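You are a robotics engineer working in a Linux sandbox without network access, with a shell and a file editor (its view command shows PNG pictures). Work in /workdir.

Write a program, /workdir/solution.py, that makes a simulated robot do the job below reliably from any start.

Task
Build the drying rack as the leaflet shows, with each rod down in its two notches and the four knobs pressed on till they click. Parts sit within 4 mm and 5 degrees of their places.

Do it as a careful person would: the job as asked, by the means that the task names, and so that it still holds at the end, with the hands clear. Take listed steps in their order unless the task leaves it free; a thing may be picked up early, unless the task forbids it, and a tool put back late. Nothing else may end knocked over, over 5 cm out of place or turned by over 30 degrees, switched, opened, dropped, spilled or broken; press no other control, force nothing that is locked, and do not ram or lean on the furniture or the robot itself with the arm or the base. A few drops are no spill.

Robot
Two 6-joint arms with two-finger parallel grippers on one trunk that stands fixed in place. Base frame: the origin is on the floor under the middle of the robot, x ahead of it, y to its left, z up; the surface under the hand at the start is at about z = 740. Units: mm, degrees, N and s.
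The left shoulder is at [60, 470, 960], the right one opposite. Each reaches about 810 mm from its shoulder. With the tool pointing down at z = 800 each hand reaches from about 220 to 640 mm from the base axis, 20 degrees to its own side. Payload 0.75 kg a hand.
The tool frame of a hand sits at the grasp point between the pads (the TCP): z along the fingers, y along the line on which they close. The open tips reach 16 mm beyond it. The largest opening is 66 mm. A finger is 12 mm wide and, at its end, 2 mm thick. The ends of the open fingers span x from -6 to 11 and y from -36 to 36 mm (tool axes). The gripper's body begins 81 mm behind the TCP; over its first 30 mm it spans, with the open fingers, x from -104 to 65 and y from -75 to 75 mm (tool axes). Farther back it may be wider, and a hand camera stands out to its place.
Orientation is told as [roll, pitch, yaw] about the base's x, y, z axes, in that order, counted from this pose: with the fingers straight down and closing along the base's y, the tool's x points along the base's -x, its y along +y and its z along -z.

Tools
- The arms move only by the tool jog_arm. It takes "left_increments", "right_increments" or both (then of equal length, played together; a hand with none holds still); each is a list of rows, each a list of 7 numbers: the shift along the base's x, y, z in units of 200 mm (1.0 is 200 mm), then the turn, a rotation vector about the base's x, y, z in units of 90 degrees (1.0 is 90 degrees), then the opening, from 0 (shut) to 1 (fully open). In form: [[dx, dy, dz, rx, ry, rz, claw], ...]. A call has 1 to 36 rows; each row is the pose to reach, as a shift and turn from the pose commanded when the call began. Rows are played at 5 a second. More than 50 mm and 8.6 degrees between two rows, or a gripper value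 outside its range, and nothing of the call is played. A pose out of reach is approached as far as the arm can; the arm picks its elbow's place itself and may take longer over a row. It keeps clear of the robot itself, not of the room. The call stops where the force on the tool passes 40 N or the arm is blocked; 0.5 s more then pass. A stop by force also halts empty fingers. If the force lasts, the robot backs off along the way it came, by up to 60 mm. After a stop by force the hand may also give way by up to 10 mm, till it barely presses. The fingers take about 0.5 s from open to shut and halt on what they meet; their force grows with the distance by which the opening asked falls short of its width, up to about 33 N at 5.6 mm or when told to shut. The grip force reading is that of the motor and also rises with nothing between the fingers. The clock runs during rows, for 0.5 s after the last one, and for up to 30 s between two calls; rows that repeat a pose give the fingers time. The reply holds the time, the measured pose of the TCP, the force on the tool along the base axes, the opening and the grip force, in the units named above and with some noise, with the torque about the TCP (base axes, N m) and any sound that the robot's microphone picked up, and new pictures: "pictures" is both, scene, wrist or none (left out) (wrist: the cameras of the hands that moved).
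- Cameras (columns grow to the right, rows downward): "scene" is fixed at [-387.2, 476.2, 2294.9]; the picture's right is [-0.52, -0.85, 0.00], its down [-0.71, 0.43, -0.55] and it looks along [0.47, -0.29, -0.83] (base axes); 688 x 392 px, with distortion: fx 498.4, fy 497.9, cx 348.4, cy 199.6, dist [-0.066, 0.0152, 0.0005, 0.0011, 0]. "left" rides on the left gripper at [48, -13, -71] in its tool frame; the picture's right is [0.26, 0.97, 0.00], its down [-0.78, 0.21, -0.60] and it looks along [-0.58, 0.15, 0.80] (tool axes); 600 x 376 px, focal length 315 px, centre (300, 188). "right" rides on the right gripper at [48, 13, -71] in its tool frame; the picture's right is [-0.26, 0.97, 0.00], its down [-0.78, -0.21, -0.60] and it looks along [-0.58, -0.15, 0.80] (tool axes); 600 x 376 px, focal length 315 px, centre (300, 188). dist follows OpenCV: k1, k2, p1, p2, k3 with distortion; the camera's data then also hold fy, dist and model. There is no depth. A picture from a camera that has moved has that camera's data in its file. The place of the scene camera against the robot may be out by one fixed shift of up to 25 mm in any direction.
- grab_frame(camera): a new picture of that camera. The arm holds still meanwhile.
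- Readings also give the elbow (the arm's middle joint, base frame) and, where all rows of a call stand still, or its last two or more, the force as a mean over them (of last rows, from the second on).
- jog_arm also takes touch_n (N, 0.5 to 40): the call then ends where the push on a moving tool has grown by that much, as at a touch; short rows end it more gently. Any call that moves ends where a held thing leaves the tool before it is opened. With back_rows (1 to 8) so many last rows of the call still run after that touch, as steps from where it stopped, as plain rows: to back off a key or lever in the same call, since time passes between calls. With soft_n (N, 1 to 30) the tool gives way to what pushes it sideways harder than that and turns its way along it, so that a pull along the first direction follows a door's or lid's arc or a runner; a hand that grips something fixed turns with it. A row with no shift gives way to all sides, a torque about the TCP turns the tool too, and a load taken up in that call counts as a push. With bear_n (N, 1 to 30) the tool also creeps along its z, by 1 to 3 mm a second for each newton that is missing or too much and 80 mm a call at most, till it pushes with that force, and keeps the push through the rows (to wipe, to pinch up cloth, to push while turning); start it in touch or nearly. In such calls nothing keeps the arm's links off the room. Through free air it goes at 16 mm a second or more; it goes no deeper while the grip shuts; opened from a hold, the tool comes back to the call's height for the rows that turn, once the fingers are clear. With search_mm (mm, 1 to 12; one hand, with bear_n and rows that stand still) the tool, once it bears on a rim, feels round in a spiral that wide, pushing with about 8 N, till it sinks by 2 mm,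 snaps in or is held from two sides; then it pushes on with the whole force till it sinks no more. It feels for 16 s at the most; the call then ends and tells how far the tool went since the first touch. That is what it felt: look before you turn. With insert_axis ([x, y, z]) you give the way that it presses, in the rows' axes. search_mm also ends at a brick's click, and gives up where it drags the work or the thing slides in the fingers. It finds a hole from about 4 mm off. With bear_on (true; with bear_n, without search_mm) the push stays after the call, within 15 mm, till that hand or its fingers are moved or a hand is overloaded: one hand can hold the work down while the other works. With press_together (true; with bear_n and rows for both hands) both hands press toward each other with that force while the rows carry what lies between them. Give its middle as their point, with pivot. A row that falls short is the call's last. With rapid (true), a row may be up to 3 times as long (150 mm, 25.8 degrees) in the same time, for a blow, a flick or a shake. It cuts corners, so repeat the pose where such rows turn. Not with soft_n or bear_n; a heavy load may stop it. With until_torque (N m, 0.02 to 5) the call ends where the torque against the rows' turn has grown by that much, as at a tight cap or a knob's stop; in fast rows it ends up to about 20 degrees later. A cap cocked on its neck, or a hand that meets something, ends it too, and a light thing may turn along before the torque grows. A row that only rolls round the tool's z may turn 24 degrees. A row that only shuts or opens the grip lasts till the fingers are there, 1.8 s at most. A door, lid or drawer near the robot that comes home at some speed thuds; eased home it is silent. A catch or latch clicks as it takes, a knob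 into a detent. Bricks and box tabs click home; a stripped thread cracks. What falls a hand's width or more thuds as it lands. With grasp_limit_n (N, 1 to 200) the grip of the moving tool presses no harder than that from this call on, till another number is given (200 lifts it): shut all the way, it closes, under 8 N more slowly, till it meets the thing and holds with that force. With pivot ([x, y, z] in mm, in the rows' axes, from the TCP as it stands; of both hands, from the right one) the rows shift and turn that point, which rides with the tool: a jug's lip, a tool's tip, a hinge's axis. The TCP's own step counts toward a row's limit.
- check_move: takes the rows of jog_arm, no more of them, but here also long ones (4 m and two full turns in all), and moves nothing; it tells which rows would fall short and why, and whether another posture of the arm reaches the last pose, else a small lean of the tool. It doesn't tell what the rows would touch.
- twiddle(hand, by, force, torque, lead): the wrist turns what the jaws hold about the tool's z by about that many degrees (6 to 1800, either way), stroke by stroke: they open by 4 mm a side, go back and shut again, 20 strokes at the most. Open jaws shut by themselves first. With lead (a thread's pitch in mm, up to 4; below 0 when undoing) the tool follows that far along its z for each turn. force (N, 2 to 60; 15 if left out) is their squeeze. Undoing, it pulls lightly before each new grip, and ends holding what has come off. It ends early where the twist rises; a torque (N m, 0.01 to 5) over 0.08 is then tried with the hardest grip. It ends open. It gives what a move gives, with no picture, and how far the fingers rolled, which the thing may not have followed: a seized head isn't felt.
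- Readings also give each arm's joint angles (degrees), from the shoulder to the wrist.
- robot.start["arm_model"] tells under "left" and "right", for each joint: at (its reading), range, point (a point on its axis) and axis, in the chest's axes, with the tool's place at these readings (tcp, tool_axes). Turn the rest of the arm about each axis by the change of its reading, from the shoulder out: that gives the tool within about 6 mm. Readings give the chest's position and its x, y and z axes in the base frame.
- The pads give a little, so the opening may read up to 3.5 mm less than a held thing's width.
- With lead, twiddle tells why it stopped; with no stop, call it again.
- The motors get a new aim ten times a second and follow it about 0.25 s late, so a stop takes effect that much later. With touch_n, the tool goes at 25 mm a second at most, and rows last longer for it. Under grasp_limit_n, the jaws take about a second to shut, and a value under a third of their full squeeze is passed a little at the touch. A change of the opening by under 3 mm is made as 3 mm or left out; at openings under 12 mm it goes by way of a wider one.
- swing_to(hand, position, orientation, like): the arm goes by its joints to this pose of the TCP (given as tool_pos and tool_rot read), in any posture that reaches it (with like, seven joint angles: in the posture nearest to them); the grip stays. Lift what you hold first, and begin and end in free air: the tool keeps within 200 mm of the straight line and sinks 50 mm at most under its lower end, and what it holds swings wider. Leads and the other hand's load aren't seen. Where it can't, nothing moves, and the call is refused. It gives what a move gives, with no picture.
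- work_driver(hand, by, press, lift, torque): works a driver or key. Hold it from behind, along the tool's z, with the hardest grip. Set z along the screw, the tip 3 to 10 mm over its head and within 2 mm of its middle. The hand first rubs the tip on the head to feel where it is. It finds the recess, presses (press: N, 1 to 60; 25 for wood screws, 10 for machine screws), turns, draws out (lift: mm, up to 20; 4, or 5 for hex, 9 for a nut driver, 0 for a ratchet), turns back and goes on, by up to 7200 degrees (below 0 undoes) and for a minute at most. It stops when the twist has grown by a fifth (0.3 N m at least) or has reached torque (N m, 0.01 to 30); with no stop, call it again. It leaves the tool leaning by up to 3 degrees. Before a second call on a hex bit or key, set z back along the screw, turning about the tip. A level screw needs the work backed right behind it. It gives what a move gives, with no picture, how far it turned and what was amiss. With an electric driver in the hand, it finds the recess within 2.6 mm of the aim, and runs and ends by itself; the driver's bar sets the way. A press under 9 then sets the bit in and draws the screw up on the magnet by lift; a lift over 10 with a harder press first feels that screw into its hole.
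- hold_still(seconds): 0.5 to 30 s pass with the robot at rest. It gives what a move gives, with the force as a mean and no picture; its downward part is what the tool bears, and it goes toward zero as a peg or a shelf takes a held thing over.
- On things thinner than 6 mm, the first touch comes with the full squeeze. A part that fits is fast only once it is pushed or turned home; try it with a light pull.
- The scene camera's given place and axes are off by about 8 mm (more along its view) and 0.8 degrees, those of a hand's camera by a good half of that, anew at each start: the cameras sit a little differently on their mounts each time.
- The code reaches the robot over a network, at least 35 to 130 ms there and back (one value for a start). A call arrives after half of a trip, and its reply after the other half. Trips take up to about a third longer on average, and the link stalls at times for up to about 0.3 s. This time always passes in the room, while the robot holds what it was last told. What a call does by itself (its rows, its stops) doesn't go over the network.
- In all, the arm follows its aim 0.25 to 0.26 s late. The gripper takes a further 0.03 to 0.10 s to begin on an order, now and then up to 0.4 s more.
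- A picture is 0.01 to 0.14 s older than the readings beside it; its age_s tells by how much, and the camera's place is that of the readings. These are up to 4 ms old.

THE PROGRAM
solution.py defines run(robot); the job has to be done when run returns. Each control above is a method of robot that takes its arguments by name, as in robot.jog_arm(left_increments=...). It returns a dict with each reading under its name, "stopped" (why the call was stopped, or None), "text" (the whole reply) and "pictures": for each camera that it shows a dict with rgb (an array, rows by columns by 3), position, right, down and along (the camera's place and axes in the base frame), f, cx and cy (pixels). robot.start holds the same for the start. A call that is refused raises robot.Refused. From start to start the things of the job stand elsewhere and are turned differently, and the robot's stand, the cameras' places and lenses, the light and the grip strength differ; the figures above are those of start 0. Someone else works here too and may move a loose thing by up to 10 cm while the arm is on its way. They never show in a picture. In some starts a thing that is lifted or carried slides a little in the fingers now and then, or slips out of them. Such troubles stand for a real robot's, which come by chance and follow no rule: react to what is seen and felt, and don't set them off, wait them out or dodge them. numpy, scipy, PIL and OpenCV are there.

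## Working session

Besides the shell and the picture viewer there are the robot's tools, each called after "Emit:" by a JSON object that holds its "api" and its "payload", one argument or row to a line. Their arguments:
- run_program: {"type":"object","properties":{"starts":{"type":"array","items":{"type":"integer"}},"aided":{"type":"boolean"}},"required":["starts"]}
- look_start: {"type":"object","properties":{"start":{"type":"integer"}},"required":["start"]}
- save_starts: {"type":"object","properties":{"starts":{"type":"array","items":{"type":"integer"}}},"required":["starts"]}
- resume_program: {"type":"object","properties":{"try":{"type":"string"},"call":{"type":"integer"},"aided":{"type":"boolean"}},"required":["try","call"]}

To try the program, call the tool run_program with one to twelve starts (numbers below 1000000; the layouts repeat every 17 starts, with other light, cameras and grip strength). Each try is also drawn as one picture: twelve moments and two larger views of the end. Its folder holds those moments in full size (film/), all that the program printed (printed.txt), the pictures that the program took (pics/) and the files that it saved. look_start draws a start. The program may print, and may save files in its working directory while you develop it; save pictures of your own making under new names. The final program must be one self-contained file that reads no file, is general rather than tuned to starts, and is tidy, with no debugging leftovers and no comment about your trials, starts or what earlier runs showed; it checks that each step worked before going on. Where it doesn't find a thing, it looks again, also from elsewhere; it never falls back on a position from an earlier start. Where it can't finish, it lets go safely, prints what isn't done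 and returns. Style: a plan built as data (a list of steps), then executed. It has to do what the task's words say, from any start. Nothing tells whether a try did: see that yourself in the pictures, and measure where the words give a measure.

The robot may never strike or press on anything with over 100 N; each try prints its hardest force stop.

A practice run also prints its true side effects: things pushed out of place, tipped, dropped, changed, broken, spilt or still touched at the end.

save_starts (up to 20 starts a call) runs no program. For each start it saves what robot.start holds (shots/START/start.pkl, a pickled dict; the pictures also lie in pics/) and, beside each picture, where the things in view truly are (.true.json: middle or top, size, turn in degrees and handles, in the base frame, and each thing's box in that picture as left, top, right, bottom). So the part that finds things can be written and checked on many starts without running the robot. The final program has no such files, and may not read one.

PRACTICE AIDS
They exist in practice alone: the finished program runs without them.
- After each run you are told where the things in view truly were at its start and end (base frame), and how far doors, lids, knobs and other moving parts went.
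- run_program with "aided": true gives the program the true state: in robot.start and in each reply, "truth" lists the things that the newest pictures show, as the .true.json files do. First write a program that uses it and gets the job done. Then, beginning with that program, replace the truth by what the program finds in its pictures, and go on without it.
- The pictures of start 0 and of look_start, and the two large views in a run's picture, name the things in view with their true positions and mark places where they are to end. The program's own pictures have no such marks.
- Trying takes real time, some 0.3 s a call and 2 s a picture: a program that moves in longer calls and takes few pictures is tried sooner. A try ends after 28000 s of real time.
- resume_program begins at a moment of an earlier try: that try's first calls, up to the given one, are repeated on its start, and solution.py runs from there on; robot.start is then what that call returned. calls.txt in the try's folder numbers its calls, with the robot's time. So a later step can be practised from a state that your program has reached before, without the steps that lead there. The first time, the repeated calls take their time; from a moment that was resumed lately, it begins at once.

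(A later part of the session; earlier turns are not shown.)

```bash
cd /workdir; cat src/s4.py
```

```text
from s3 import *


# ---------------------------------------------------------------- what is where

CALIBRATION = np.array([1.3, 0.7, 0.7, 2.3, 2.3, 3.5,  0.02, 0.02, 0.04, 0.15, 0.15, 0.15])
FLEX = np.array([0.0, 0.0, 0.04, 0.4, 0.2, 0.2])
WOBBLE = spread(0.5, 0.15)
OUTLINE_ERROR = spread(0.12, 0.08)
PARTS = {POST: 4, RAIL: 2, KNOB: 4, ROD: 5}


class Arm:
    """An arm's readings, and its errors: joint offsets, joint flex and the tool's wobble."""

    def __init__(self, hand, slot):
        self.hand, self.slot = hand, slot
        self.joints, self.gap = np.zeros(6), FULL_GAP
        self.errors = np.r_[np.zeros(6), FLEX, np.zeros(6)]
        self.load = np.zeros(6)

    def posture(self):
        return self.joints + self.errors[:6] + self.errors[6:12] * self.load

    def reading_for(self, posture):
        return posture - self.errors[:6] - self.errors[6:12] * gravity(self.hand, posture)


class Body:
    """A thing with a frame in its parent: the room (None), an arm's tool or the base."""

    def __init__(self, shape, slot):
        self.shape, self.slot = shape, slot
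        self.parent = self.frame = None


class World:
    """A Kalman filter over both arms' errors and the frames of all cameras and things."""

    def __init__(self):
        self.arms = {hand: Arm(hand, slice(18 * i, 18 * i + 18)) for i, hand in enumerate(HANDS)}
        shapes = [None] * 5 + [BASE, LEAFLET] + [shape for shape, n in PARTS.items() for _ in range(n)]
        self.bodies = [Body(shape, slice(36 + 6 * i, 42 + 6 * i)) for i, shape in enumerate(shapes)]
        self.cameras = dict(zip(HANDS + ("scene",), self.bodies))
        self.fingers = dict(zip(HANDS, self.bodies[3:]))
        self.base, self.leaflet, *self.parts = self.bodies[5:]
        self.doubt = np.zeros((self.bodies[-1].slot.stop,) * 2)
        for hand, arm in self.arms.items():
            self.doubt[arm.slot, arm.slot] = np.diag(np.r_[CALIBRATION ** 2, WOBBLE.diagonal()])
            self.put(self.fingers[hand], pose(), spread(0, 0), arm)

    def locate(self, thing):
        """A thing's frame in the room, and how the filter's errors move it."""
        rates = np.zeros((6, len(self.doubt)))
        if thing is None:
            return pose(), rates
        if isinstance(thing, Arm):
            joints = jacobian(thing.hand, thing.posture())
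            rates[:, thing.slot] = np.hstack([joints, joints * thing.load, np.eye(6)])
            return nudge(tool_at(thing.hand, thing.posture()), thing.errors[12:]), rates
        parent, rates = self.locate(thing.parent)
        frame = parent @ thing.frame
        rates = lever(origin(frame) - origin(parent)) @ rates
        rates[:, thing.slot] += in_axes(parent)
        return frame, rates

    def frame(self, thing):
        if thing is None:
            return pose()
        if isinstance(thing, Arm):
            return nudge(tool_at(thing.hand, thing.posture()), thing.errors[12:])
        return self.frame(thing.parent) @ thing.frame

    def relative(self, thing, reference):
        """A thing's frame in the room, and how the errors move it against the reference."""
        (frame, rates), (other, other_rates) = self.locate(thing), self.locate(reference)
        return frame, rates - lever(origin(frame) - origin(other)) @ other_rates

    def uncertainty(self, thing, reference):
        rates = self.relative(thing, reference)[1]
        return rates @ self.doubt @ rates.T

    def put(self, body, frame, doubt, parent=None):
        """Starts a body afresh at this frame in its parent."""
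        body.frame, body.parent = frame, parent
        self.doubt[body.slot] = self.doubt[:, body.slot] = 0
        self.doubt[body.slot, body.slot] = doubt

    def attach(self, body, parent):
        frame, rates = self.relative(body, parent)
        holder = self.frame(parent)
        change = np.eye(len(self.doubt))
        change[body.slot] = in_axes(holder).T @ rates
        self.doubt = change @ self.doubt @ change.T
        body.frame, body.parent = inverse(holder) @ frame, parent

    def loosen(self, body, doubt):
        self.doubt[body.slot, body.slot] += doubt

    def shake(self, arm, kept, strength=1.0):
        """Forgets a share of the tool's wobble, which changes as the arm moves or presses."""
        wobble = slice(arm.slot.start + 12, arm.slot.stop)
        arm.errors[12:] *= kept
        self.doubt[wobble] *= kept
        self.doubt[:, wobble] *= kept
        self.doubt[wobble, wobble] += (1 - kept ** 2) * strength ** 2 * WOBBLE

    def read(self, arm, joints, gap):
        moved = norm(joints - arm.joints)
        if moved > 0.25:
            self.shake(arm, np.exp(-moved / 14 - 0.03))
        arm.joints, arm.gap, arm.load = joints, gap, gravity(arm.hand, joints)

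    def update(self, rates, information, pull, error):
        """Takes in a measurement of rates @ errors that has this much systematic error."""
        blur = np.linalg.inv(np.eye(6) + information @ error)
        information, pull = blur @ information, blur @ pull
        shared = self.doubt @ rates.T
        gain = shared @ np.linalg.inv(np.eye(6) + information @ rates @ shared)
        self.doubt = self.doubt - gain @ information @ shared.T
        self.doubt = (self.doubt + self.doubt.T) / 2
        correction = gain @ pull
        for arm in self.arms.values():
            arm.errors += correction[arm.slot]
        for body in self.bodies:
            if body.frame is not None:
                body.frame = nudge(body.frame, correction[body.slot])

    def assume(self, body, expected, doubt):
        """Takes it that the body is about at this frame in its parent."""
        rates = np.zeros((6, len(self.doubt)))
        rates[:, body.slot] = np.eye(6)
        information = np.linalg.inv(doubt)
        self.update(rates, information, information @ step_to(body.frame, expected), spread(0, 0))

    def held(self, hand):
        return next((part for part in self.parts if part.parent is self.arms[hand]), None)

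    def known(self):
        return [body for body in [self.base, self.leaflet] + self.parts if body.frame is not None]

    def loose(self, shape):
        return [part for part in self.known() if part.shape is shape and part.parent is None]

    def forget(self, part):
        part.frame = part.parent = None

    def solids(self, bodies, hands=()):
        things = [("platform", PLATFORM, pose())]
        things += [(body, body.shape.solids, self.frame(body)) for body in bodies]
        for hand in hands:
            arm = self.arms[hand]
            centres, radii = arm_balls(hand, arm.posture(), gripper_balls(arm.gap))
            things.append((arm, balls(centres[0], radii), pose()))
        return things

    def play(self, body):
        """How far a body may have gone unnoticed, in its parent's axes."""
        if body is self.base:
            return spread((5, 5, 0.01), (0.01, 0.01, 2))
        if isinstance(body.parent, Arm):
            return spread((4, 0.4, 4), (1.5, 10, 1.5))
        return spread((4, 4, 2), (2, 2, 3)) if body.shape is not KNOB else spread(3, 8)

    # -------- seeing

    def develop(self, name, shot):
        """Makes a picture of a shot, with what is known to block its view."""
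        picture, camera = Picture(shot), self.cameras[name]
        if camera.frame is None and name in HANDS:
            mount = inverse(tool_at(name, self.arms[name].joints)) @ picture.frame
            self.put(camera, mount, spread(5, 0.6), self.arms[name])
        elif camera.frame is None:
            self.put(camera, picture.frame, spread(18, 0.8))
        picture.frame = self.frame(camera)
        others = [hand for hand in HANDS if hand != name]
        fixed = [body for body in self.known() if body.parent is not None or body.shape not in PARTS]
        picture.hiding = self.solids(fixed, others)
        picture.scene = Scene(self.solids(self.known(), others))
        return picture

    def see(self, name, picture):
        """Updates everything from a picture; tells how well each body in view matched."""
        camera = self.cameras[name]
        if name in HANDS:
            self.see_fingers(name, picture)
        matches = {}
        for body in self.known():
            support = self.see_body(body, camera, picture)
            if support is not None:
                matches[body] = support
        picture.frame = self.frame(camera)
        return matches

    def see_fingers(self, hand, picture):
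        camera, body, arm = self.cameras[hand], self.fingers[hand], self.arms[hand]
        shape = Fingers(arm.gap)
        frame, rates = self.relative(body, camera)
        doubt = rates @ self.doubt @ rates.T + spread(0.2, 0.1)
        if doubt[:3, :3].trace() > 2.5 and not self.held(hand) and arm.gap > 40:
            start = grope(shape, frame, doubt, [picture])
            fit = fit_outline(shape, frame, doubt, [picture], start=start)
            if fit.support > 0.6:
                self.update(rates, fit.information, fit.pull, spread(0.4, 0.5))
        picture.frame = self.frame(camera)
        margin = 5 + 5 * np.sqrt(self.doubt[camera.slot, camera.slot][:3, :3].trace())
        picture.cover([place(self.frame(arm), hull) for hull in shape.hulls()], margin)

    def see_body(self, body, camera, picture):
        picture.frame = self.frame(camera)
        frame, rates = self.relative(body, camera)
        doubt = rates @ self.doubt @ rates.T + OUTLINE_ERROR
        vague = np.sqrt(doubt[:3, :3].trace()) > 7
        if vague and len(picture.sight(body.shape, frame, body).tone) < 40:
            return None
        start = grope(body.shape, frame, doubt, [picture], body) if vague else None
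        fit = fit_outline(body.shape, frame, doubt, [picture], body, start)
        if fit.count < 18:
            return None
        step = step_to(frame, fit.frame)
        surprise = step @ np.linalg.solve(doubt, step)
        if (fit.support < 0.65 or surprise > 20) and fit.count > 25 and body is not self.leaflet:
            axes = in_axes(self.frame(body.parent))
            doubt = doubt + axes @ self.play(body) @ axes.T
            start = grope(body.shape, frame, doubt, [picture], body, samples=240)
            wider = fit_outline(body.shape, frame, doubt, [picture], body, start)
            if wider.count > 25 and wider.support > max(0.7, fit.support + 0.15 * (surprise <= 20) - 0.03):
                self.loosen(body, self.play(body))
                fit = wider
        if fit.support > 0.55:
            self.update(rates, fit.information, fit.pull, OUTLINE_ERROR * (1 + 60 * (body is self.leaflet)))
        return fit.support

    # -------- finding

    def find_base(self, pictures):
        view, shown = plan_view(pictures, WOOD, TABLE + BASE.TOP, *WORK_AREA, 5.0)
        score, yaws = match_footprint(BASE, np.eye(3), np.arange(-44, 45, 4), view, shown, 5.0)
        best = np.unravel_index(score.argmax(), score.shape)
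        if score[best] < 0.45:
            return False
        frame = pose([*(WORK_AREA[0] + 5.0 * np.array(best)), TABLE], turn(Z * yaws[best]))
        self.put(self.base, frame, spread((25, 25, 0.05), (0.02, 0.02, 3)))
        return True

    def find_leaflet(self, picture):
        """Tries every stand on the table with the leaflet's face toward the robot."""
        stands = np.array(list(itertools.product(range(500, 880, 14), range(-380, 381, 14), range(-32, 33, 4))))
        frames = pose(stands * [1, 1, 0] + TABLE * Z, turns(stands * Z) @ turn(Y * LEAFLET.LEAN))
        sight = picture.sight(LEAFLET, frames[len(frames) // 2], everywhere=True)
        doubt, fits = spread((8, 8, 1), (0.5, 1, 2.5)), []
        for frame in frames[np.argsort(-picture.contrast(sight, frames, 14))[:40:5]]:
            fits.append(fit_outline(LEAFLET, grope(LEAFLET, frame, doubt, [picture]), doubt, [picture]))
        best = max(fits, key=lambda fit: fit.support * min(fit.count, 40))
        if best.support > 0.45:
            self.put(self.leaflet, best.frame, spread((10, 10, 1), (1, 1, 3)))
        return best.support > 0.45

    def find_parts(self, shapes, pictures, low, high):
        """Gives the lost parts of these shapes the places where the pictures show them."""
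        found = []
        for tone in {shape.tone for shape in shapes}:
            alike = [shape for shape in shapes if shape.tone == tone]
            known = self.solids([part for part in self.known() if part.shape in PARTS and not part.parent])
            for score, centre, yaw in self.candidates(alike, pictures, low, high, known):
                taken = known + [(shape, shape.solids, frame) for _, shape, frame in found]
                if Scene(taken).distance(centre[None], 20)[0] > (6 if tone == TEAL else 3):
                    trials = [self.try_part(shape, centre, yaw, pictures) for shape in alike]
                    best = max(trials, key=lambda trial: trial[0])
                    if best[0] > 0.5 and Scene(taken).distance(origin(best[2])[None], 20)[0] > 2:
                        found.append(best)
        placed = []
        for _, shape, frame in sorted(found, key=lambda trial: -trial[0]):
            part = next((part for part in self.parts if part.shape is shape and part.frame is None), None)
            if part:
                self.put(part, frame, spread(2, 6 if shape is KNOB else 1.5))
                placed.append(part)
        return placed

    def candidates(self, shapes, pictures, low, high, known, cell=2.0):
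        peaks = []
        for height in (TABLE + 12, TABLE + 20, TABLE + 30):
            view, shown = plan_view(pictures, shapes[0].tone, height, low, high, cell, known)
            for shape in shapes:
                yaws = [0] if shape is KNOB else np.arange(0, 180, 3)
                score, yaw = match_footprint(shape, shape.rests[0], yaws, view, shown, cell)
                tops = (score >= cv2.dilate(score, np.ones((9, 9)))) & (score > 0.3)
                peaks += [(score[i, j], np.r_[low[:2] + cell * np.array([i, j]), height], yaw[i, j])
                          for i, j in zip(*np.nonzero(tops))]
        kept = []
        for peak in sorted(peaks, key=lambda peak: -peak[0]):
            offsets = [(peak[1] - centre) @ turn(Z * yaw) for _, centre, yaw in kept]
            if all(abs(x) > shapes[0].length / 2 + 3 or abs(y) > 14 for x, y, _ in offsets):
                kept.append(peak)
        return kept[:9]

    def try_part(self, shape, centre, yaw, pictures, body=None):
        """The best match, with its frame, of a part that rests about here in any way."""
        pictures = sorted(pictures, key=lambda picture: -len(
            picture.sight(shape, pose(centre, turn(Z * yaw) @ shape.rests[0]), body).tone))[:3]
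        doubt = spread(4, 14) if shape is KNOB else spread((5, 5, 5), 3)
        frame = grope(shape, pose(centre, turn(Z * yaw) @ shape.rests[0]), doubt, pictures, body, 240)
        fits = []
        for rest in shape.rests:
            for spin in (0,) if shape is ROD or abs(rest[2, 2]) > 0.99 else (
                    np.arange(0, 360, 45) if shape is KNOB else (0, 180) if shape is POST else (0,)):
                rotation = turn(Z * spin) @ frame[:3, :3] @ shape.rests[0].T @ rest
                if shape is KNOB:
                    rotation = turn(Z * spin) @ rest
                guess = pose(origin(frame), rotation)
                if shape is not KNOB:
                    slide = np.outer(rotation @ shape.axis, rotation @ shape.axis)
                    wide = spread(1.5, 1)
                    wide[:3, :3] += 15 ** 2 * slide
                    guess = grope(shape, guess, wide, pictures, body, 160)
                fits.append(fit_outline(shape, guess, spread(2.5, 14 if shape is KNOB else 2), pictures, body))
        rated = []
        for fit in sorted(fits, key=lambda fit: -fit.support)[:4]:
            singly = [fit_outline(shape, fit.frame, spread(0.7, 0.5), [picture], body) for picture in pictures]
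            support = sum(one.support * one.count for one in singly) / (sum(one.count for one in singly) + 8)
            rated.append((support, shape, fit.frame))
        return max(rated, key=lambda trial: trial[0])
```

```bash
cd /workdir; cat src/s5.py src/s6.py
```

```text
from s4 import *


# ---------------------------------------------------------------- choosing grips, views and routes

Grips = namedtuple("Grips", "tool cost")
Choice = namedtuple("Choice", "cost tool joints")
BACK_OFF, RISE, GRIP_ROOM = 45.0, 40.0, 14.0
SPINS = pose(rotation=turns(np.outer(np.arange(0, 360, 15), Z)))
AIM_PIXEL = np.array([290.0, 105.0])


def grips(shape, offsets, tilts, best_tilt=0.0):
    """Tool frames, in a part's frame, whose tips stay just clear of what it lies on."""
    tools, costs = [], []
    rolls = [pose()] if shape.round else [turned(X * roll) @ turned(Y * -90) for roll in (0, 90, 180, 270)]
    for roll, offset, tilt, flip in itertools.product(rolls, offsets, tilts, (1, -1)):
        sin, cos = np.sin(np.radians(tilt)), np.cos(np.radians(tilt))
        bite = 6.5 if shape is KNOB else (min(shape.radius - 1.6, 7.5) - 5 * abs(sin)) / cos
        y, z = flip * Y, -cos * X - sin * Z
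        pad = pose(Z * offset, np.column_stack([np.cross(y, z), y, z]))
        tools.append(roll @ pad @ pose((-3.4, 0, bite - TIP)))
        costs.append((offset / 45) ** 2 + ((tilt - best_tilt) / 45) ** 2)
    return Grips(np.array(tools), np.array(costs))


GRIPS = {POST: grips(POST, (-35, -15, 5, 25, 45), range(-45, 46, 15)),
         RAIL: grips(RAIL, (-48, -16, 0, 16, 48), range(-45, 46, 15)),
         ROD: grips(ROD, (-70, -45, -20, 0, 20, 45, 70), range(-45, 46, 15)),
         KNOB: grips(KNOB, (0,), (-90, -70, -45, -20, 0, 20, 35, 45, 60, 75, 90), best_tilt=90)}


def open_gap(shape):
    return 2 * shape.radius + GRIP_ROOM


def spun(shape, frame):
    """The frames that a part may have and still lie just like this."""
    return along(frame[:3, 2], origin(frame)) @ SPINS if shape.round else frame[None]


def lowest(shape, frame):
    """About the height of a part's lowest point."""
    rise = abs(frame[2, :3] @ shape.axis)
    return origin(frame)[2] - rise * shape.length / 2 - np.sqrt(1 - min(rise, 1) ** 2) * shape.radius


def backed(tools, distance):
    return tools @ pose(-Z * distance)


class Planner:
    """Finds postures and routes that keep an arm clear of everything known."""

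    def __init__(self, world):
        self.world = world
        self.lenses = {}
        self.random = np.random.RandomState(1)

    def obstacles(self, hand, other_arm=True, without=()):
        world = self.world
        bodies = [body for body in world.known() if body is not world.held(hand) and body not in without]
        return world.solids(bodies, [OTHER[hand]] if other_arm else [])

    def carried(self, hand):
        part, own = self.world.held(hand), gripper_balls(self.world.arms[hand].gap)
        return np.vstack([own, part_balls(part.shape, part.frame)]) if part else own

    def clearance(self, hand, joints, carried, scene, finger_floor=None, limit=30.0):
        """For each posture, the least distance from the arm and its load to anything."""
        centres, radii = arm_balls(hand, joints, carried)
        gaps = scene.distance(centres, radii + limit) - radii
        heights = centres[..., 2] - radii - TABLE - BOARD
        fingers, count = 2 * len(FINGER_BALLS), len(carried)
        if finger_floor is not None:
            heights[:, :fingers] = np.where(heights[:, :fingers] + TABLE + BOARD > finger_floor, limit, -1)
        pedestal = np.broadcast_to(SHOULDER[hand] - np.outer([20, 110], Z), (len(centres), 2, 3))
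        own = np.concatenate([centres[:, count:count + 4], centres[:, -5:], pedestal], axis=1)
        apart = np.linalg.norm(centres[:, fingers:count, None] - own[:, None], axis=-1)
        apart -= radii[fingers:count, None] + np.r_[45, 30, 30, 30, [35] * 5, 70, 100]
        return np.minimum(np.minimum(gaps, heights).min(1), apart.min((1, 2)))

    def rate(self, hand, tools, gap, scene, floor, rise=RISE):
        """The cost and posture of each tool frame, to be reached from behind and from above."""
        stages = np.array([postures(hand, stage) for stage in (
            tools, backed(tools, BACK_OFF / 3), backed(tools, BACK_OFF),
            shifted(tools, Z * rise / 2), shifted(tools, Z * rise))])
        costs = awkwardness(stages).max(0)
        costs[~(np.abs(stages - stages[0]).max((0, 3)) < 40)] = np.inf
        joints = stages[:, costs.argmin(0), np.arange(len(tools))]
        cost = costs.min(0)
        for stage in joints:
            open_ = np.flatnonzero(np.isfinite(cost))
            if len(open_):
                room = self.clearance(hand, stage[open_], gripper_balls(gap), scene, floor, 12.0)
                cost[open_] += np.where(room > 1.5, (np.maximum(7 - room, 0) / 5) ** 2, np.inf)
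        return cost, joints[0]

    def best_for_each(self, hand, shape, frames, tools, scene, floor, rise=RISE):
        """For each of these grips, the best choice among the part's frames."""
        tools = frames[:, None] @ tools
        cost, joints = self.rate(hand, tools.reshape(-1, 4, 4), open_gap(shape), scene, floor, rise)
        cost, joints = cost.reshape(tools.shape[:2]), joints.reshape(tools.shape[:2] + (6,))
        best = cost.argmin(0), np.arange(tools.shape[1])
        return Choice(cost[best], tools[best], joints[best])

    def deliveries(self, hand, part, goals, tools=None):
        """For each grip, the best way to leave the part at one of these frames."""
        scene = Scene(self.obstacles(hand, other_arm=False, without=[part]))
        tools = GRIPS[part.shape].tool if tools is None else tools
        floor = min(lowest(part.shape, goal) for goal in goals) - 3 * (len(tools) == 1)
        return self.best_for_each(hand, part.shape, goals, tools, scene, floor, rise=RISE + 8)

    def pickups(self, hand, part, frame=None, things=None):
        """For each grip, the best way to take the part from where it is."""
        frame = self.world.frame(part) if frame is None else frame
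        things = things or self.obstacles(hand, isinstance(part.parent, Arm), without=[part])
        scene = Scene(things + [(part, part.shape.solids, frame)])
        floor = max(TABLE - 1, lowest(part.shape, frame) - 0.3) if part.parent is None else TABLE
        choice = self.best_for_each(hand, part.shape, spun(part.shape, frame), GRIPS[part.shape].tool,
                                    scene, floor)
        return choice._replace(cost=choice.cost + GRIPS[part.shape].cost)

    def best_pickup(self, hand, part, delivery_costs, **where):
        choice = self.pickups(hand, part, **where)
        total = choice.cost + delivery_costs
        best = total.argmin()
        return Choice(total[best], choice.tool[best], choice.joints[best])

    def handover(self, giver, part, delivery_costs):
        """How one hand takes a long part, and where it holds it out for the other."""
        taker, shape = OTHER[giver], part.shape
        pickups = self.pickups(giver, part)
        scene = Scene(self.obstacles(giver, other_arm=False, without=[part]))
        things = self.obstacles(taker, other_arm=False, without=[part])
        lies = [turn(Z * yaw) @ rest for yaw in (0, 90, 180, 270) for rest in shape.rests[:1]]
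        best = None
        for rotation in [np.eye(3)] if shape is POST else lies:
            frame = pose((350, 0, 1075 if shape is POST else 1040), rotation)
            offers = self.best_for_each(giver, shape, spun(shape, frame), GRIPS[shape].tool, scene, TABLE)
            costs = pickups.cost + offers.cost
            offsets = np.abs(place(inverse(frame), origin(offers.tool)) @ shape.axis)
            for grip in np.argsort(np.where(offsets > 22, costs, np.inf))[:6]:
                if np.isfinite(costs[grip]) and (best is None or costs[grip] < best[0]):
                    centres, radii = arm_balls(giver, offers.joints[grip], gripper_balls(open_gap(shape)))
                    arm = [(giver, balls(centres[0], radii + 3), pose())]
                    cost = costs[grip] + self.best_pickup(taker, part, delivery_costs, frame=frame,
                                                          things=things + arm).cost
                    if np.isfinite(cost) and (best is None or cost < best[0]):
                        best = (cost, Choice(cost, pickups.tool[grip], pickups.joints[grip]),
                                offers.joints[grip])
        return best

    def viewpoint(self, hand, targets, distances, slopes, earlier=(), margin=25.0, keep_clear=()):
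        """A posture from which the hand's camera sees most of these points from a new side."""
        world, lens = self.world, self.lenses[hand]
        centre, mount = np.mean(targets, axis=0), world.cameras[hand].frame
        scene = Scene(self.obstacles(hand) + list(keep_clear))
        blocking = Scene(self.obstacles(hand))
        aim = along(np.r_[(AIM_PIXEL - lens.centre) / lens.focal, 1], (0, 0, 0))
        rolled = SPINS[::2] @ inverse(aim)
        cameras, costs = [], []
        for azimuth, slope, distance in itertools.product(range(0, 360, 20), slopes, distances):
            way = turn(Z * azimuth) @ turn(-Y * slope) @ X
            eye = centre + distance * way
            if norm(eye - SHOULDER[hand]) > 740:
                continue
            lengths = np.linalg.norm(targets - eye, axis=1)
            open_ = blocking.hit(eye, unit(targets - eye))[0] > lengths - 15
            frames = along(-way, eye) @ rolled
            local = (targets - eye) @ frames[:, :3, :3]
            pixels = local[..., :2] / np.maximum(local[..., 2:], 1) * lens.focal + lens.centre
            seen = (lens.shows(pixels) & open_).mean(1)
            stale = sum(max(0, 1 - angle(way, origin(camera) - centre) / 60) for camera, _ in earlier)
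            cameras.append(frames)
            costs.append(np.where(seen > 0.25, 12 * (1 - seen) + 8 * stale + distance / 70, np.inf))
        if not cameras:
            return None
        joints = postures(hand, np.concatenate(cameras) @ inverse(mount)).reshape(-1, 6)
        cost = np.tile(np.concatenate(costs), 2) + 0.6 * awkwardness(joints)
        cost += np.nan_to_num(np.abs(joints - world.arms[hand].joints).max(1)) / 120
        for _, posture in earlier:
            cost += np.nan_to_num(np.maximum(1 - np.linalg.norm(joints - posture, axis=1) / 90, 0))
        order = np.argsort(cost)[:min(np.isfinite(cost).sum(), 1200)]
        for batch in np.array_split(order, len(order) // 100 + 1) if len(order) else ():
            free = self.clearance(hand, joints[batch], gripper_balls(FULL_GAP), scene, limit=margin + 1) > margin
            if free.any():
                return joints[batch[free.argmax()]]
        return None

    def route(self, hand, goal, margin=16.0):
        """Postures between which the arm can go straight by its joints; None if there are none."""
        start, carried = self.world.arms[hand].posture(), self.carried(hand)
        scene = Scene(self.obstacles(hand))
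        ends = np.array([start, goal])
        end_points = origin(tool_at(hand, ends))
        end_room = self.clearance(hand, ends, carried, scene, limit=margin + 1)
        if end_room[1] < -2:
            return None

        def free(joints):
            away = np.linalg.norm(origin(tool_at(hand, joints))[:, None] - end_points, axis=-1)
            needed = np.minimum((end_room - 1.5 + 0.12 * away).min(1), margin)
            return self.clearance(hand, joints, carried, scene, limit=margin + 1) > needed

        def between(a, b):
            return np.linspace(a, b, int(np.abs((b - a) * [1, 1, 0.8, 0.4, 0.5, 0.3]).max() / 1.2) + 3)

        if free(between(start, goal)).all():
            return [goal]
        nodes = [start, goal]
        for end in ends:
            tool = tool_at(hand, end)
            ways = [shifted(tool, Z * height) for height in (50, 110, 190)]
            ways += [backed(tool, distance) for distance in (50, 110)]
            both = postures(hand, np.array(ways)).reshape(-1, 6)
            nodes += list(both[np.abs(both - end).max(1) < 60])
            nodes += [end + [0, -lift, 0, 0, 0, 0] for lift in (12, 25, 40)]
            nodes += list(end + self.random.randn(8, 6) * [8, 8, 10, 12, 12, 15] - [0, 10, 0, 0, 0, 0])
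        middles = start + self.random.rand(50, 1) * (goal - start)
        nodes = np.vstack([nodes, middles + self.random.randn(50, 6) * [14, 14, 16, 20, 20, 25] - [0, 22, 0, 0, 0, 0]])
        usable = free(nodes) & ((nodes > JOINT_RANGE[0]) & (nodes < JOINT_RANGE[1])).all(1) & (nodes[:, 2] > 27)
        usable[:2] = True
        nodes = nodes[usable]
        lengths = np.linalg.norm((nodes[:, None] - nodes) * [1, 1, 1, 0.5, 0.5, 0.4], axis=-1)
        lengths, proven = 6 + lengths + lengths ** 2 / 150, set()
        for _ in range(250):
            costs, before = dijkstra(lengths, indices=0, return_predecessors=True)
            if costs[1] > 1e5:
                break
            chain = [1]
            while chain[0] != 0:
                chain.insert(0, before[chain[0]])
            for a, b in zip(chain, chain[1:]):
                if (a, b) not in proven and not free(between(nodes[a], nodes[b])).all():
                    lengths[a, b] = lengths[b, a] = 1e6
                    break
                proven.add((a, b))
            else:
                return list(nodes[chain[1:]])
        return None
from s5 import *


# ---------------------------------------------------------------- driving the robot

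# A joint comes to rest off its aim: by its give under load, and by a dead band of friction.
GIVE = np.array([0.16, 0.16, 0.14, 0.6, 0.3, 0.6])
BAND, BAND_PER_LOAD = np.array([0.15, 0.15, 0.15, 0.15, 0.2, 0.15]), np.array([0, 0.09, 0.09, 0, 0, 0])
REST = np.array([0.0, -28.0, 112.0, 0.0, 78.0, 0.0])


class Driver:
    """Moves the arms to true poses, making up for their errors, and takes the pictures."""

    def __init__(self, robot, world, planner):
        self.robot, self.world, self.planner = robot, world, planner
        self.aim = dict.fromkeys(HANDS)
        self.claw = dict.fromkeys(HANDS, 1.0)
        self.push = dict.fromkeys(HANDS, 0.0)
        self.learnt = {hand: np.zeros((3, 6)) for hand in HANDS}
        self.clicks = 0
        self.take_in(robot.start)

    def call(self, control, **arguments):
        try:
            reply = getattr(self.robot, control)(**arguments)
        except self.robot.Refused as refusal:
            raise Mishap(f"{control} was refused: {refusal}") from None
        if "time_s" in reply:
            self.take_in(reply)
        return reply

    def take_in(self, reply):
        for hand, arm in self.world.arms.items():
            joints = np.array(reply[f"{hand}_joint angles"])[READ_JOINTS] * self.signs(hand)
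            rotation = Rotation.from_euler("xyz", reply[f"{hand}_tool_rot"], degrees=True).as_matrix()
            miss = step_to(tool_at(hand, joints), pose(reply[f"{hand}_tool_pos"], rotation @ TOOL_DOWN))
            rates = jacobian(hand, joints)
            joints += np.linalg.solve(rates.T @ rates + 0.5 * np.eye(6), rates.T @ miss)
            self.world.read(arm, joints, reply[f"{hand}_finger_gap"])
        self.clicks += "click" in reply["text"]

    @staticmethod
    def signs(hand):
        return np.array([-SIDE[hand], 1, 1, -SIDE[hand], 1, -SIDE[hand]])

    def tool(self, hand):
        return self.world.frame(self.world.arms[hand])

    def look(self, name):
        """Takes a picture and learns from it; gives it and how well each body matched."""
        picture = self.world.develop(name, self.call("grab_frame", camera=name)["pictures"][name])
        matches = self.world.see(name, picture)
        if name in HANDS and self.world.arms[name].gap > FULL_GAP - 3:
            self.planner.lenses[name] = picture
        return picture, matches

    def swing(self, hand, aim):
        tool = tool_at(hand, aim)
        angles = Rotation.from_matrix(tool[:3, :3] @ TOOL_DOWN).as_euler("xyz", degrees=True)
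        reply = self.call("swing_to", hand=hand, position=origin(tool).tolist(), orientation=angles.tolist(),
                          like=np.insert(aim * self.signs(hand), 2, 0).tolist())
        self.aim[hand] = aim
        self.check(hand, reply)

    def check(self, hand, reply):
        if reply["stopped"]:
            self.aim[hand], self.push[hand] = None, 0.0
            self.learnt[hand][:] = 0
            raise Mishap(f"the {hand} arm was stopped: {reply['stopped']}")

    def play(self, hand, aims):
        """Sends these aims of the joints as rows, with more between them where needed."""
        arm = self.world.arms[hand]
        rows = [arm.joints if self.aim[hand] is None else self.aim[hand]]
        for aim in aims:
            step = step_to(tool_at(hand, rows[-1]), tool_at(hand, aim))
            count = int(max(norm(step[:3]) / 44, norm(step[3:]) / 7.8)) + 1
            rows += list(np.linspace(rows[-1], aim, count + 1)[1:])
        for first in range(0, len(rows) - 1, 36):
            start, *tools = tool_at(hand, np.array(rows[first:first + 37]))
            steps = [step_to(start, tool) / [200, 200, 200, 90, 90, 90] for tool in tools]
            reply = self.call("jog_arm", pictures="none",
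                              **{f"{hand}_increments": [[*step.tolist(), self.claw[hand]] for step in steps]})
            self.check(hand, reply)
        if self.aim[hand] is not None:
            self.aim[hand] = rows[-1]

    def lead(self, hand, joints, ways, push):
        """How far the aims must lie off the joints while they move these ways and push down."""
        pushed = push * np.degrees(jacobian(hand, joints)[2]) / 1000
        load = gravity(hand, joints) + pushed
        return -GIVE * load - FLEX * pushed + ways * (BAND + BAND_PER_LOAD * np.abs(load))

    def follow(self, hand, path, push=0.0, learn=False):
        """Takes the joints through these true postures, pushing down this hard at the end."""
        arm = self.world.arms[hand]
        readings = np.array([arm.joints] + [arm.reading_for(posture) for posture in path])
        held_lead = (arm.joints if self.aim[hand] is None else self.aim[hand]) - arm.joints
        idle = np.ptp(readings, axis=0) < [0.025, 0.025, 0.03, 0.06, 0.06, 0.12]
        pushes = np.linspace(self.push[hand], push, len(readings))
        aims, ways, first_lead = [], np.zeros(6, int), self.lead(hand, arm.joints, 0, pushes[0])
        for before, joints, force in zip(readings, readings[1:], pushes[1:]):
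            ways = np.where((np.abs(joints - before) > 0.004) & ~idle, np.sign(joints - before), ways).astype(int)
            lead = self.lead(hand, joints, ways, force)
            lead += np.where(ways == 0, held_lead - first_lead, self.learnt[hand][ways, np.arange(6)])
            aims.append(joints + lead)
        taut = held_lead + 0.8 * (aims[0] - readings[1] - held_lead)
        self.push[hand] = push
        self.play(hand, [arm.joints + taut] + aims + aims[-1:] * 2)
        if learn and self.aim[hand] is not None:
            surplus = self.aim[hand] - arm.joints - self.lead(hand, arm.joints, ways, 0)
            self.learnt[hand][ways, np.arange(6)] = np.clip(surplus, -0.6, 0.6)

    def travel(self, hand, goal, margin=16.0):
        """Goes to a true posture by a free route; tells whether there was one."""
        arm = self.world.arms[hand]
        if self.aim[hand] is None:
            self.swing(hand, arm.joints + self.lead(hand, arm.joints, 0, 0))
        for attempt in range(3):
            route = self.planner.route(hand, goal, margin)
            if route is None:
                return False
            self.learnt[hand][:] = 0
            path, last = [], arm.posture()
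            for posture in route:
                if attempt:
                    self.swing(hand, arm.reading_for(posture) + self.lead(hand, posture, 0, 0))
                tools = tool_at(hand, np.linspace(last, posture, 9))
                steps = np.array([step_to(a, b) for a, b in zip(tools, tools[1:])])
                count = max(np.linalg.norm(steps[:, :3], axis=1).sum() / 36, np.abs(posture - last).max() / 9,
                            np.linalg.norm(steps[:, 3:], axis=1).sum() / 7)
                path += list(np.linspace(last, posture, int(count) + 2)[1:])
                last = posture
            if not attempt:
                self.follow(hand, path, learn=True)
            if np.abs(arm.posture() - goal).max() < 5:
                return True
            self.aim[hand] = None
        raise Mishap(f"the {hand} arm does not get where it is sent")

    def slide(self, hand, goal, pace=10.0, push=0.0, learn=True):
        """Takes the tool straight to this frame, by this many mm a row."""
        arm = self.world.arms[hand]
        start = tool_at(hand, arm.posture())
        step = step_to(self.tool(hand), goal)
        count = int(max(norm(step[:3]) / pace, norm(step[3:]) / 3, abs(push - self.push[hand]) / 3)) + 1
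        path = [arm.posture()]
        for share in np.arange(1, count + 1) / count:
            path.append(nearest_posture(hand, nudge(start, share * step), path[-1]))
        if np.abs(np.diff(path, axis=0)).max() > 25:
            raise Mishap(f"the {hand} wrist would have to flip over")
        self.follow(hand, path[1:], push, learn and not push)

    def settle(self, hand, goal, tolerance=0.5, point=(0, 0, 0)):
        """Corrects the tool until this point of it is where the goal frame has it."""
        for _ in range(6):
            tool = self.tool(hand)
            miss = (place(goal, point) - place(tool, point)) * [1, 1, 0.6]
            if norm(miss) < tolerance and norm(step_to(tool, goal)[3:]) < tolerance:
                break
            self.slide(hand, goal, pace=6.0)

    def set_gap(self, hand, gap):
        """Opens the fingers to this gap, or shuts them hard with 0."""
        if abs(gap / FULL_GAP - self.claw[hand]) > 0.01:
            self.claw[hand] = float(gap / FULL_GAP)
            aim = self.aim[hand]
            self.play(hand, [self.world.arms[hand].joints if aim is None else aim] * 3)
```

```bash
cd /workdir; cat src/s7.py src/s8.py
```

```text
from s6 import *


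# ---------------------------------------------------------------- looking round

class Scout:
    """Decides where the hands look, to find things or to measure them."""

    def __init__(self, world, planner, driver):
        self.world, self.planner, self.driver = world, planner, driver
        self.bare = np.zeros((0, 3))

    def rest(self, hand):
        if np.abs(self.world.arms[hand].posture() - REST).max() > 8:
            self.driver.travel(hand, REST)

    def reach(self, hand, posture, margin=16.0):
        """Goes to a posture, after moving the other arm aside if that is in the way."""
        if not self.driver.travel(hand, posture, margin):
            if self.world.held(OTHER[hand]) is None:
                self.rest(OTHER[hand])
            if not self.driver.travel(hand, posture, margin / 2):
                raise Mishap(f"the {hand} arm has no free way")

    def look(self, hand):
        """Takes a picture; a loose part that is not where it was counts as lost."""
        picture, matches = self.driver.look(hand)
        for body, support in matches.items():
            if body.shape in PARTS and body.parent is None and support < 0.35:
                self.world.forget(body)
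        return picture, matches

    def views(self, hand, targets, distances, slopes, count, margin=25.0, keep_clear=()):
        """Looks at these points from up to so many sides, and yields each look."""
        earlier = []
        self.driver.set_gap(hand, FULL_GAP)
        for _ in range(count):
            posture = self.planner.viewpoint(hand, np.array(targets), distances, slopes, earlier,
                                             margin, keep_clear)
            if posture is None:
                return
            earlier.append((tool_at(hand, posture) @ self.world.cameras[hand].frame, posture))
            if self.driver.travel(hand, posture, min(margin, 40.0) - 8):
                yield self.look(hand)

    def nearer_hand(self, point):
        return min(HANDS, key=lambda hand: norm(point - SHOULDER[hand]))

    def get_bearings(self):
        """Finds the base and the leaflet, and measures both arms' errors against the base."""
        world, driver = self.world, self.driver
        for waist in (0, 35, -35):
            for hand in HANDS:
                driver.swing(hand, REST + [SIDE[hand] * waist, 0, 0, 0, 0, 0])
                driver.look(hand)
            picture = driver.look("scene")[0]
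            if world.base.frame is None and world.find_base([picture]):
                picture = driver.look("scene")[0]
            if world.leaflet.frame is None:
                world.find_leaflet(picture)
            if world.base.frame is not None and world.leaflet.frame is not None:
                break
        if world.base.frame is None:
            raise Mishap("the rack's base is not to be seen")
        for hand in HANDS:
            matched = 0
            for distances, margin, count in (((330, 400), 70.0, 2), ((230, 300, 380), 45.0, 6)):
                corners = [place(world.base.frame, at + Z * BASE.TOP) for at in BASE.SOCKETS.values()]
                targets = corners + list((corners + origin(world.base.frame) + Z * BASE.TOP) / 2)
                for _, matches in self.views(hand, targets, distances, (35, 50, 65, 80), count, margin):
                    matched += matches.get(world.base, 0) > 0.7
            self.rest(hand)
            if matched < 3:
                world.base.frame = None
                raise Mishap(f"the {hand} camera does not make out the base")
        driver.look("scene")

    def survey(self, shapes, slopes=(65, 85)):
        """Looks over the whole table for the lost parts of these shapes."""
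        world = self.world
        for hand in HANDS:
            if world.held(hand) or not self.lost(shapes) and len(self.bare):
                continue
            self.rest(OTHER[hand])
            pictures = []
            for x, y in ((310, 100), (490, 100), (660, 100), (680, 290), (500, 290), (310, 290),
                         (310, 480), (490, 480), (660, 480)):
                targets = [(x + dx, SIDE[hand] * y + dy, TABLE + 20) for dx in (-95, 0, 95) for dy in (-95, 0, 95)]
                pictures += [picture for picture, _ in self.views(hand, targets, (290, 350), slopes, 1, 40.0)]
            low, high = WORK_AREA.copy()
            (low if hand == "left" else high)[1] = -70 * SIDE[hand]
            world.find_parts(self.lost(shapes), pictures, low, high)
            self.note_bare_table(pictures, low, high)
            self.rest(hand)

    def lost(self, shapes=PARTS):
        return [shape for shape in shapes
                if any(part.shape is shape and part.frame is None for part in self.world.parts)]

    def note_bare_table(self, pictures, low, high, cell=5.0):
        """Remembers the places where the table top is even and plain all round."""
        grey, shown = plan_view(pictures, GREY, TABLE, low, high, cell)
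        light = plan_view(pictures, LIGHT, TABLE, low, high, cell)[0]
        disc = cv2.getStructuringElement(cv2.MORPH_ELLIPSE, (15, 15))
        plain = cv2.erode(((grey > 0) & (shown > 0)).astype(np.uint8), disc, borderValue=0) > 0
        plain &= cv2.dilate(light, disc) - cv2.erode(light, disc) < 0.7
        cells = np.argwhere(plain[::4, ::4]) * 4 * cell + low
        self.bare = np.vstack([self.bare, np.column_stack([cells, np.full(len(cells), TABLE)])])

    def search_near(self, point, shapes, radius=130.0):
        """Looks round a point, from several sides, for lost parts; gives those found."""
        hand = self.nearer_hand(point)
        hand = OTHER[hand] if self.world.held(hand) else hand
        centre = np.r_[point[:2], TABLE + 20]
        targets = [centre] + [centre + 0.8 * radius * heading(a) for a in range(0, 360, 45)]
        pictures = [picture for picture, _ in self.views(hand, targets, (260, 330), (55, 70, 85), 3, 35.0)]
        return self.world.find_parts(self.lost(shapes), pictures, centre - radius - 130, centre + radius + 130)

    def study_knob(self, knob):
        """Looks at a knob from close by, to tell which way up it is."""
        world, centre = self.world, origin(knob.frame)
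        hand = self.nearer_hand(centre)
        world.put(knob, knob.frame, spread(2, 8))
        targets = [centre + 14 * heading(a) + 5 * Z for a in (0, 120, 240)]
        pictures = [picture for picture, _ in self.views(hand, targets, (135, 170, 220), (35, 50, 65), 3)]
        if knob.frame is not None and pictures:
            support, _, frame = world.try_part(KNOB, origin(knob.frame), 0, pictures, knob)
            world.put(knob, frame, spread(1, 3))
            if support < 0.5:
                world.forget(knob)
        if knob.frame is None:
            self.search_near(centre, [KNOB])
            raise Mishap("a knob is not where it was")
from s7 import *


# ---------------------------------------------------------------- handling the parts

Fitting = namedtuple("Fitting", "depth push")
FITTINGS = {POST: Fitting(22.0, 12.0), RAIL: Fitting(30.0, 10.0), KNOB: Fitting(10.0, 28.0), ROD: Fitting(9.0, 2.0)}
SETTING_DOWN = Fitting(2.0, 1.0)
HOVER = 16.0


def alike(shape, frame):
    """All the frames in which a part fills the same seat."""
    frames = spun(shape, frame)
    if shape in (RAIL, ROD):
        frames = np.concatenate([frames, frames @ turned((Z if shape is RAIL else Y) * 180)])
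    return frames


def aligned(shape, frame, seat):
    """The frame that fills the seat and is turned least from the part's present one."""
    if not shape.round:
        return min(alike(shape, seat), key=lambda goal: norm(step_to(frame, goal)[3:]))
    axis = seat[:3, 2] * (np.sign(seat[:3, 2] @ frame[:3, 2]) if shape is ROD else 1)
    return pose(origin(seat), turn(turn_between(frame[:3, 2], axis)) @ frame[:3, :3])


class Handler:
    """Picks parts up, passes them between the hands and lets them down."""

    def __init__(self, world, planner, driver, scout):
        self.world, self.planner, self.driver, self.scout = world, planner, driver, scout
        self.studied = set()

    def take(self, hand, part, choice):
        """Grips a part, from the table or from the other hand, and checks that it is held."""
        world, driver, arm = self.world, self.driver, self.world.arms[hand]
        giver = part.parent.hand if isinstance(part.parent, Arm) else None
        grip, was_at = inverse(world.frame(part)) @ choice.tool, origin(world.frame(part))
        driver.set_gap(hand, open_gap(part.shape))
        self.scout.reach(hand, nearest_posture(hand, backed(choice.tool, BACK_OFF), choice.joints))
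        for distance in (BACK_OFF, 16.0, 0.0):
            if distance < BACK_OFF:
                driver.slide(hand, backed(world.frame(part) @ grip, distance + 1))
                driver.settle(hand, backed(world.frame(part) @ grip, distance), 0.7 if distance == 0 else 2.0)
            world.loosen(part, spread(0.5, 0.4) * (distance == BACK_OFF))
            support = self.scout.look(hand)[1].get(part, 1.0)
            if part.frame is None or support < 0.45:
                driver.slide(hand, backed(driver.tool(hand), BACK_OFF - distance))
                if not giver:
                    world.forget(part)
                    self.studied.discard(part)
                    self.scout.search_near(was_at, [part.shape])
                raise Mishap(f"the {part.shape.name} is not where it was")
        driver.settle(hand, world.frame(part) @ grip, 0.7)
        driver.set_gap(hand, 0)
        if abs(arm.gap - 2 * part.shape.radius + 1) > 4:
            driver.set_gap(hand, open_gap(part.shape))
            driver.slide(hand, backed(driver.tool(hand), BACK_OFF))
            if not giver:
                world.forget(part)
                self.scout.search_near(was_at, [part.shape])
            raise Mishap(f"the {part.shape.name} is not between the fingers")
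        world.attach(part, arm)
        world.loosen(part, spread((0.7, 1.5, 0.7), (2, 1.5, 2)))
        self.centre_between_pads(part)
        self.studied.discard(part)
        if giver:
            driver.set_gap(giver, open_gap(part.shape))
            driver.slide(giver, backed(driver.tool(giver), BACK_OFF))
        else:
            driver.slide(hand, shifted(driver.tool(hand), Z * RISE))
        self.check_grip(hand)

    def centre_between_pads(self, part):
        axis = part.frame[:3, :3] @ part.shape.axis
        pad = np.array([3.4, 0, 10])
        held_at = origin(part.frame) + axis * (axis @ (pad - origin(part.frame)))
        square = swung(part.frame, turn_between(axis, axis * [1, 0, 1]), held_at)
        doubt = lever(origin(part.frame) - held_at) @ spread((30, 0.4, 30), (1, 30, 1))
        self.world.assume(part, shifted(square, -Y * held_at[1]), doubt @ lever(origin(part.frame) - held_at).T)

    def check_grip(self, hand):
        """Makes sure that the part is still in the hand, and measures how it sits there."""
        world, part = self.world, self.world.held(hand)
        if world.arms[hand].gap < 2 * part.shape.radius - 5:
            raise Mishap(f"the {part.shape.name} has slipped out")
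        world.loosen(part, spread((1.0, 0.05, 1.0), (0.1, 1.5, 0.1)))
        if self.scout.look(hand)[1].get(part, 1.0) < 0.5:
            raise Mishap(f"the {part.shape.name} has shifted in the fingers")

    def available(self, shape):
        """The loose parts of a shape, looked for if there are none."""
        for slopes in ((65, 85), (45, 60)):
            if not self.world.loose(shape):
                self.scout.survey([shape], slopes)
        if not self.world.loose(shape):
            raise Mishap(f"no {shape.name} is to be found")
        return self.world.loose(shape)

    def fetch(self, shape, hand, goals, wanted=lambda part: True):
        """Gets a part into the hand, gripped so that it can be left at one of the goal frames."""
        planner = self.planner
        for _ in range(8):
            parts = [part for part in self.available(shape) if wanted(part)]
            if not parts:
                raise Mishap(f"no {shape.name} is left to take")
            costs = planner.deliveries(hand, parts[0], goals).cost
            choice, part = min(((planner.best_pickup(hand, part, costs), part) for part in parts),
                               key=lambda pair: (pair[0].cost, norm(origin(pair[1].frame) - SHOULDER[hand])))
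            if shape is KNOB and part not in self.studied:
                self.scout.study_knob(part)
                self.studied.add(part)
            elif np.isfinite(choice.cost):
                self.take(hand, part, choice)
                return part
            elif shape is KNOB:
                self.move_on(part, hand, costs)
            else:
                return self.hand_over(parts, hand, costs)
        raise Mishap(f"no {shape.name} could be brought to the {hand} hand")

    def hand_over(self, parts, hand, costs):
        giver = OTHER[hand]
        for part in sorted(parts, key=lambda part: self.planner.pickups(giver, part).cost.min()):
            plan = self.planner.handover(giver, part, costs)
            if plan:
                self.take(giver, part, plan[1])
                self.scout.reach(giver, plan[2])
                self.check_grip(giver)
                frame = self.world.frame(part)
                self.watch(part, [place(frame, part.shape.axis * part.shape.length * k) for k in (-0.5, 0, 0.5)], 1)
                choice = self.planner.best_pickup(hand, part, costs)
                if not np.isfinite(choice.cost):
                    break
                self.take(hand, part, choice)
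                self.scout.rest(giver)
                return part
        raise Mishap(f"the {hand} hand cannot get hold of a {parts[0].shape.name}")

    def free_spots(self, preference, tray=True, room=45.0, without=()):
        """Some places, well apart, where a knob can stand; the preferred ones first."""
        world = self.world
        others = [body for body in world.known() if body not in without and not isinstance(body.parent, Arm)]
        spots = self.scout.bare
        spots = spots[Scene(world.solids(others)).distance(spots + 12 * Z, room + 21) > room + 20]
        if tray:
            on_tray = place(world.base.frame, [(x, y, BASE.TOP) for x in (-60, -20, 20) for y in (-70, -35, 0, 35, 70)])
            scene = Scene(world.solids([body for body in others if body is not world.base]))
            spots = np.vstack([spots, on_tray[scene.distance(on_tray + 12 * Z, room + 1) > room]])
        chosen = []
        for spot in sorted(spots, key=preference):
            if len(chosen) < 6 and np.isfinite(preference(spot)) and all(norm(spot - s) > 45 for s in chosen):
                chosen.append(spot)
        return chosen

    def move_on(self, knob, hand, costs):
        """Sets a knob down where, or in a way that, brings it closer to this hand's grip."""
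        planner, owner = self.planner, self.scout.nearer_hand(origin(knob.frame))
        tries = []
        for mover, taker in ((owner, hand), (owner, owner)):
            spots = self.free_spots(lambda spot: max(abs(norm(spot - SHOULDER[h]) - 480) for h in (mover, taker)),
                                    without=[knob])
            frames = [pose(spot + Z * KNOB.length / 2) for spot in spots]
            if mover != hand and taker == mover and knob.frame[2, 2] > 0.95:
                continue
            tries.append((mover, [frame for frame in frames if taker != hand or np.isfinite(
                planner.best_pickup(hand, knob, costs, frame=frame).cost)]))
        tries.append((owner, [along(heading(bearing(spot - SHOULDER[owner]) + side), spot + Z * KNOB.radius)
                              for spot in spots[:3] for side in (-30, 0, 30)]))
        for mover, frames in tries:
            if frames:
                goals = np.concatenate([spun(KNOB, frame) for frame in frames])
                choice = planner.best_pickup(mover, knob, planner.deliveries(mover, knob, goals).cost)
                if np.isfinite(choice.cost):
                    self.take(mover, knob, choice)
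                    self.set_down(mover, goals)
                    self.scout.rest(mover)
                    return
        raise Mishap("a knob lies where no hand can take it")

    def carry(self, hand, goals, height):
        """Brings the held part to this height over the best of the goal frames; gives that one."""
        part = self.world.held(hand)
        choice = self.planner.deliveries(hand, part, goals, inverse(part.frame)[None])
        if not np.isfinite(choice.cost[0]):
            raise Mishap(f"the {part.shape.name} cannot be left there with this grip")
        goal = choice.tool[0] @ part.frame
        self.scout.reach(hand, nearest_posture(hand, shifted(choice.tool[0], Z * (height + 8)), choice.joints[0]))
        self.driver.slide(hand, shifted(choice.tool[0], Z * height))
        self.check_grip(hand)
        return goal

    def watch(self, part, targets, count, drop=0.0):
        """Has the free hand measure the held part and what lies round these points."""
        hand, keep_clear = part.parent.hand, []
        for tool in (shifted(self.driver.tool(hand), -Z * drop),
                     backed(shifted(self.driver.tool(hand), -Z * drop), BACK_OFF)) if drop else ():
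            posture = nearest_posture(hand, tool, self.world.arms[hand].posture())
            centres, radii = arm_balls(hand, posture, self.planner.carried(hand))
            keep_clear.append((hand, balls(centres[0], radii), pose()))
        supports = [matches.get(part, 0) for _, matches in self.scout.views(
            OTHER[hand], targets, (150, 200, 260, 330), (20, 32, 45, 60), count, 25.0, keep_clear)]
        if max(supports, default=0) < 0.55:
            raise Mishap(f"the other hand does not make out the {part.shape.name}")

    def lower(self, hand, seat, fitting):
        """Lets the held part down into its seat in short steps; gives the height left."""
        world, driver, part = self.world, self.driver, self.world.held(hand)
        push = 0.0
        for _ in range(16):
            frame = world.frame(part)
            goal = aligned(part.shape, frame, seat)
            height = origin(frame)[2] - origin(goal)[2]
            if height < fitting.depth - 6:
                goal = shifted(frame, -Z * height)
            step = np.clip(height + 0.5, 0, 6.0)
            driver.slide(hand, shifted(goal, Z * (height - step)) @ inverse(part.frame), 2.0, push, learn=False)
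            left = origin(world.frame(part))[2] - origin(goal)[2]
            if height - left < 0.4 * step or left < 0.5:
                if push >= fitting.push or left > fitting.depth - 1.5 and push >= 6:
                    break
                push = min(push + 6, fitting.push)
        driver.slide(hand, driver.tool(hand), learn=False)
        return left

    def let_go(self, hand, parent=None):
        world, driver, part = self.world, self.driver, self.world.held(hand)
        driver.set_gap(hand, open_gap(part.shape))
        world.shake(world.arms[hand], 0.5, 1.5)
        world.attach(part, parent)
        world.loosen(part, spread(1.2, 2))
        world.loosen(world.base, world.play(world.base) / 16 * (parent is not None))
        driver.slide(hand, backed(driver.tool(hand), BACK_OFF), 8.0)

    def set_down(self, hand, goals):
        part = self.world.held(hand)
        goal = self.carry(hand, goals, HOVER + 8)
        self.driver.slide(hand, shifted(goal, Z * 10) @ inverse(part.frame))
        self.driver.settle(hand, shifted(goal, Z * 9) @ inverse(part.frame), 1.0)
        self.lower(hand, goal, SETTING_DOWN)
        self.let_go(hand)
        if self.scout.look(hand)[1].get(part, 0) > 0.75:
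            self.studied.add(part)
        elif part.frame is None:
            self.scout.search_near(origin(goal), [part.shape])
```

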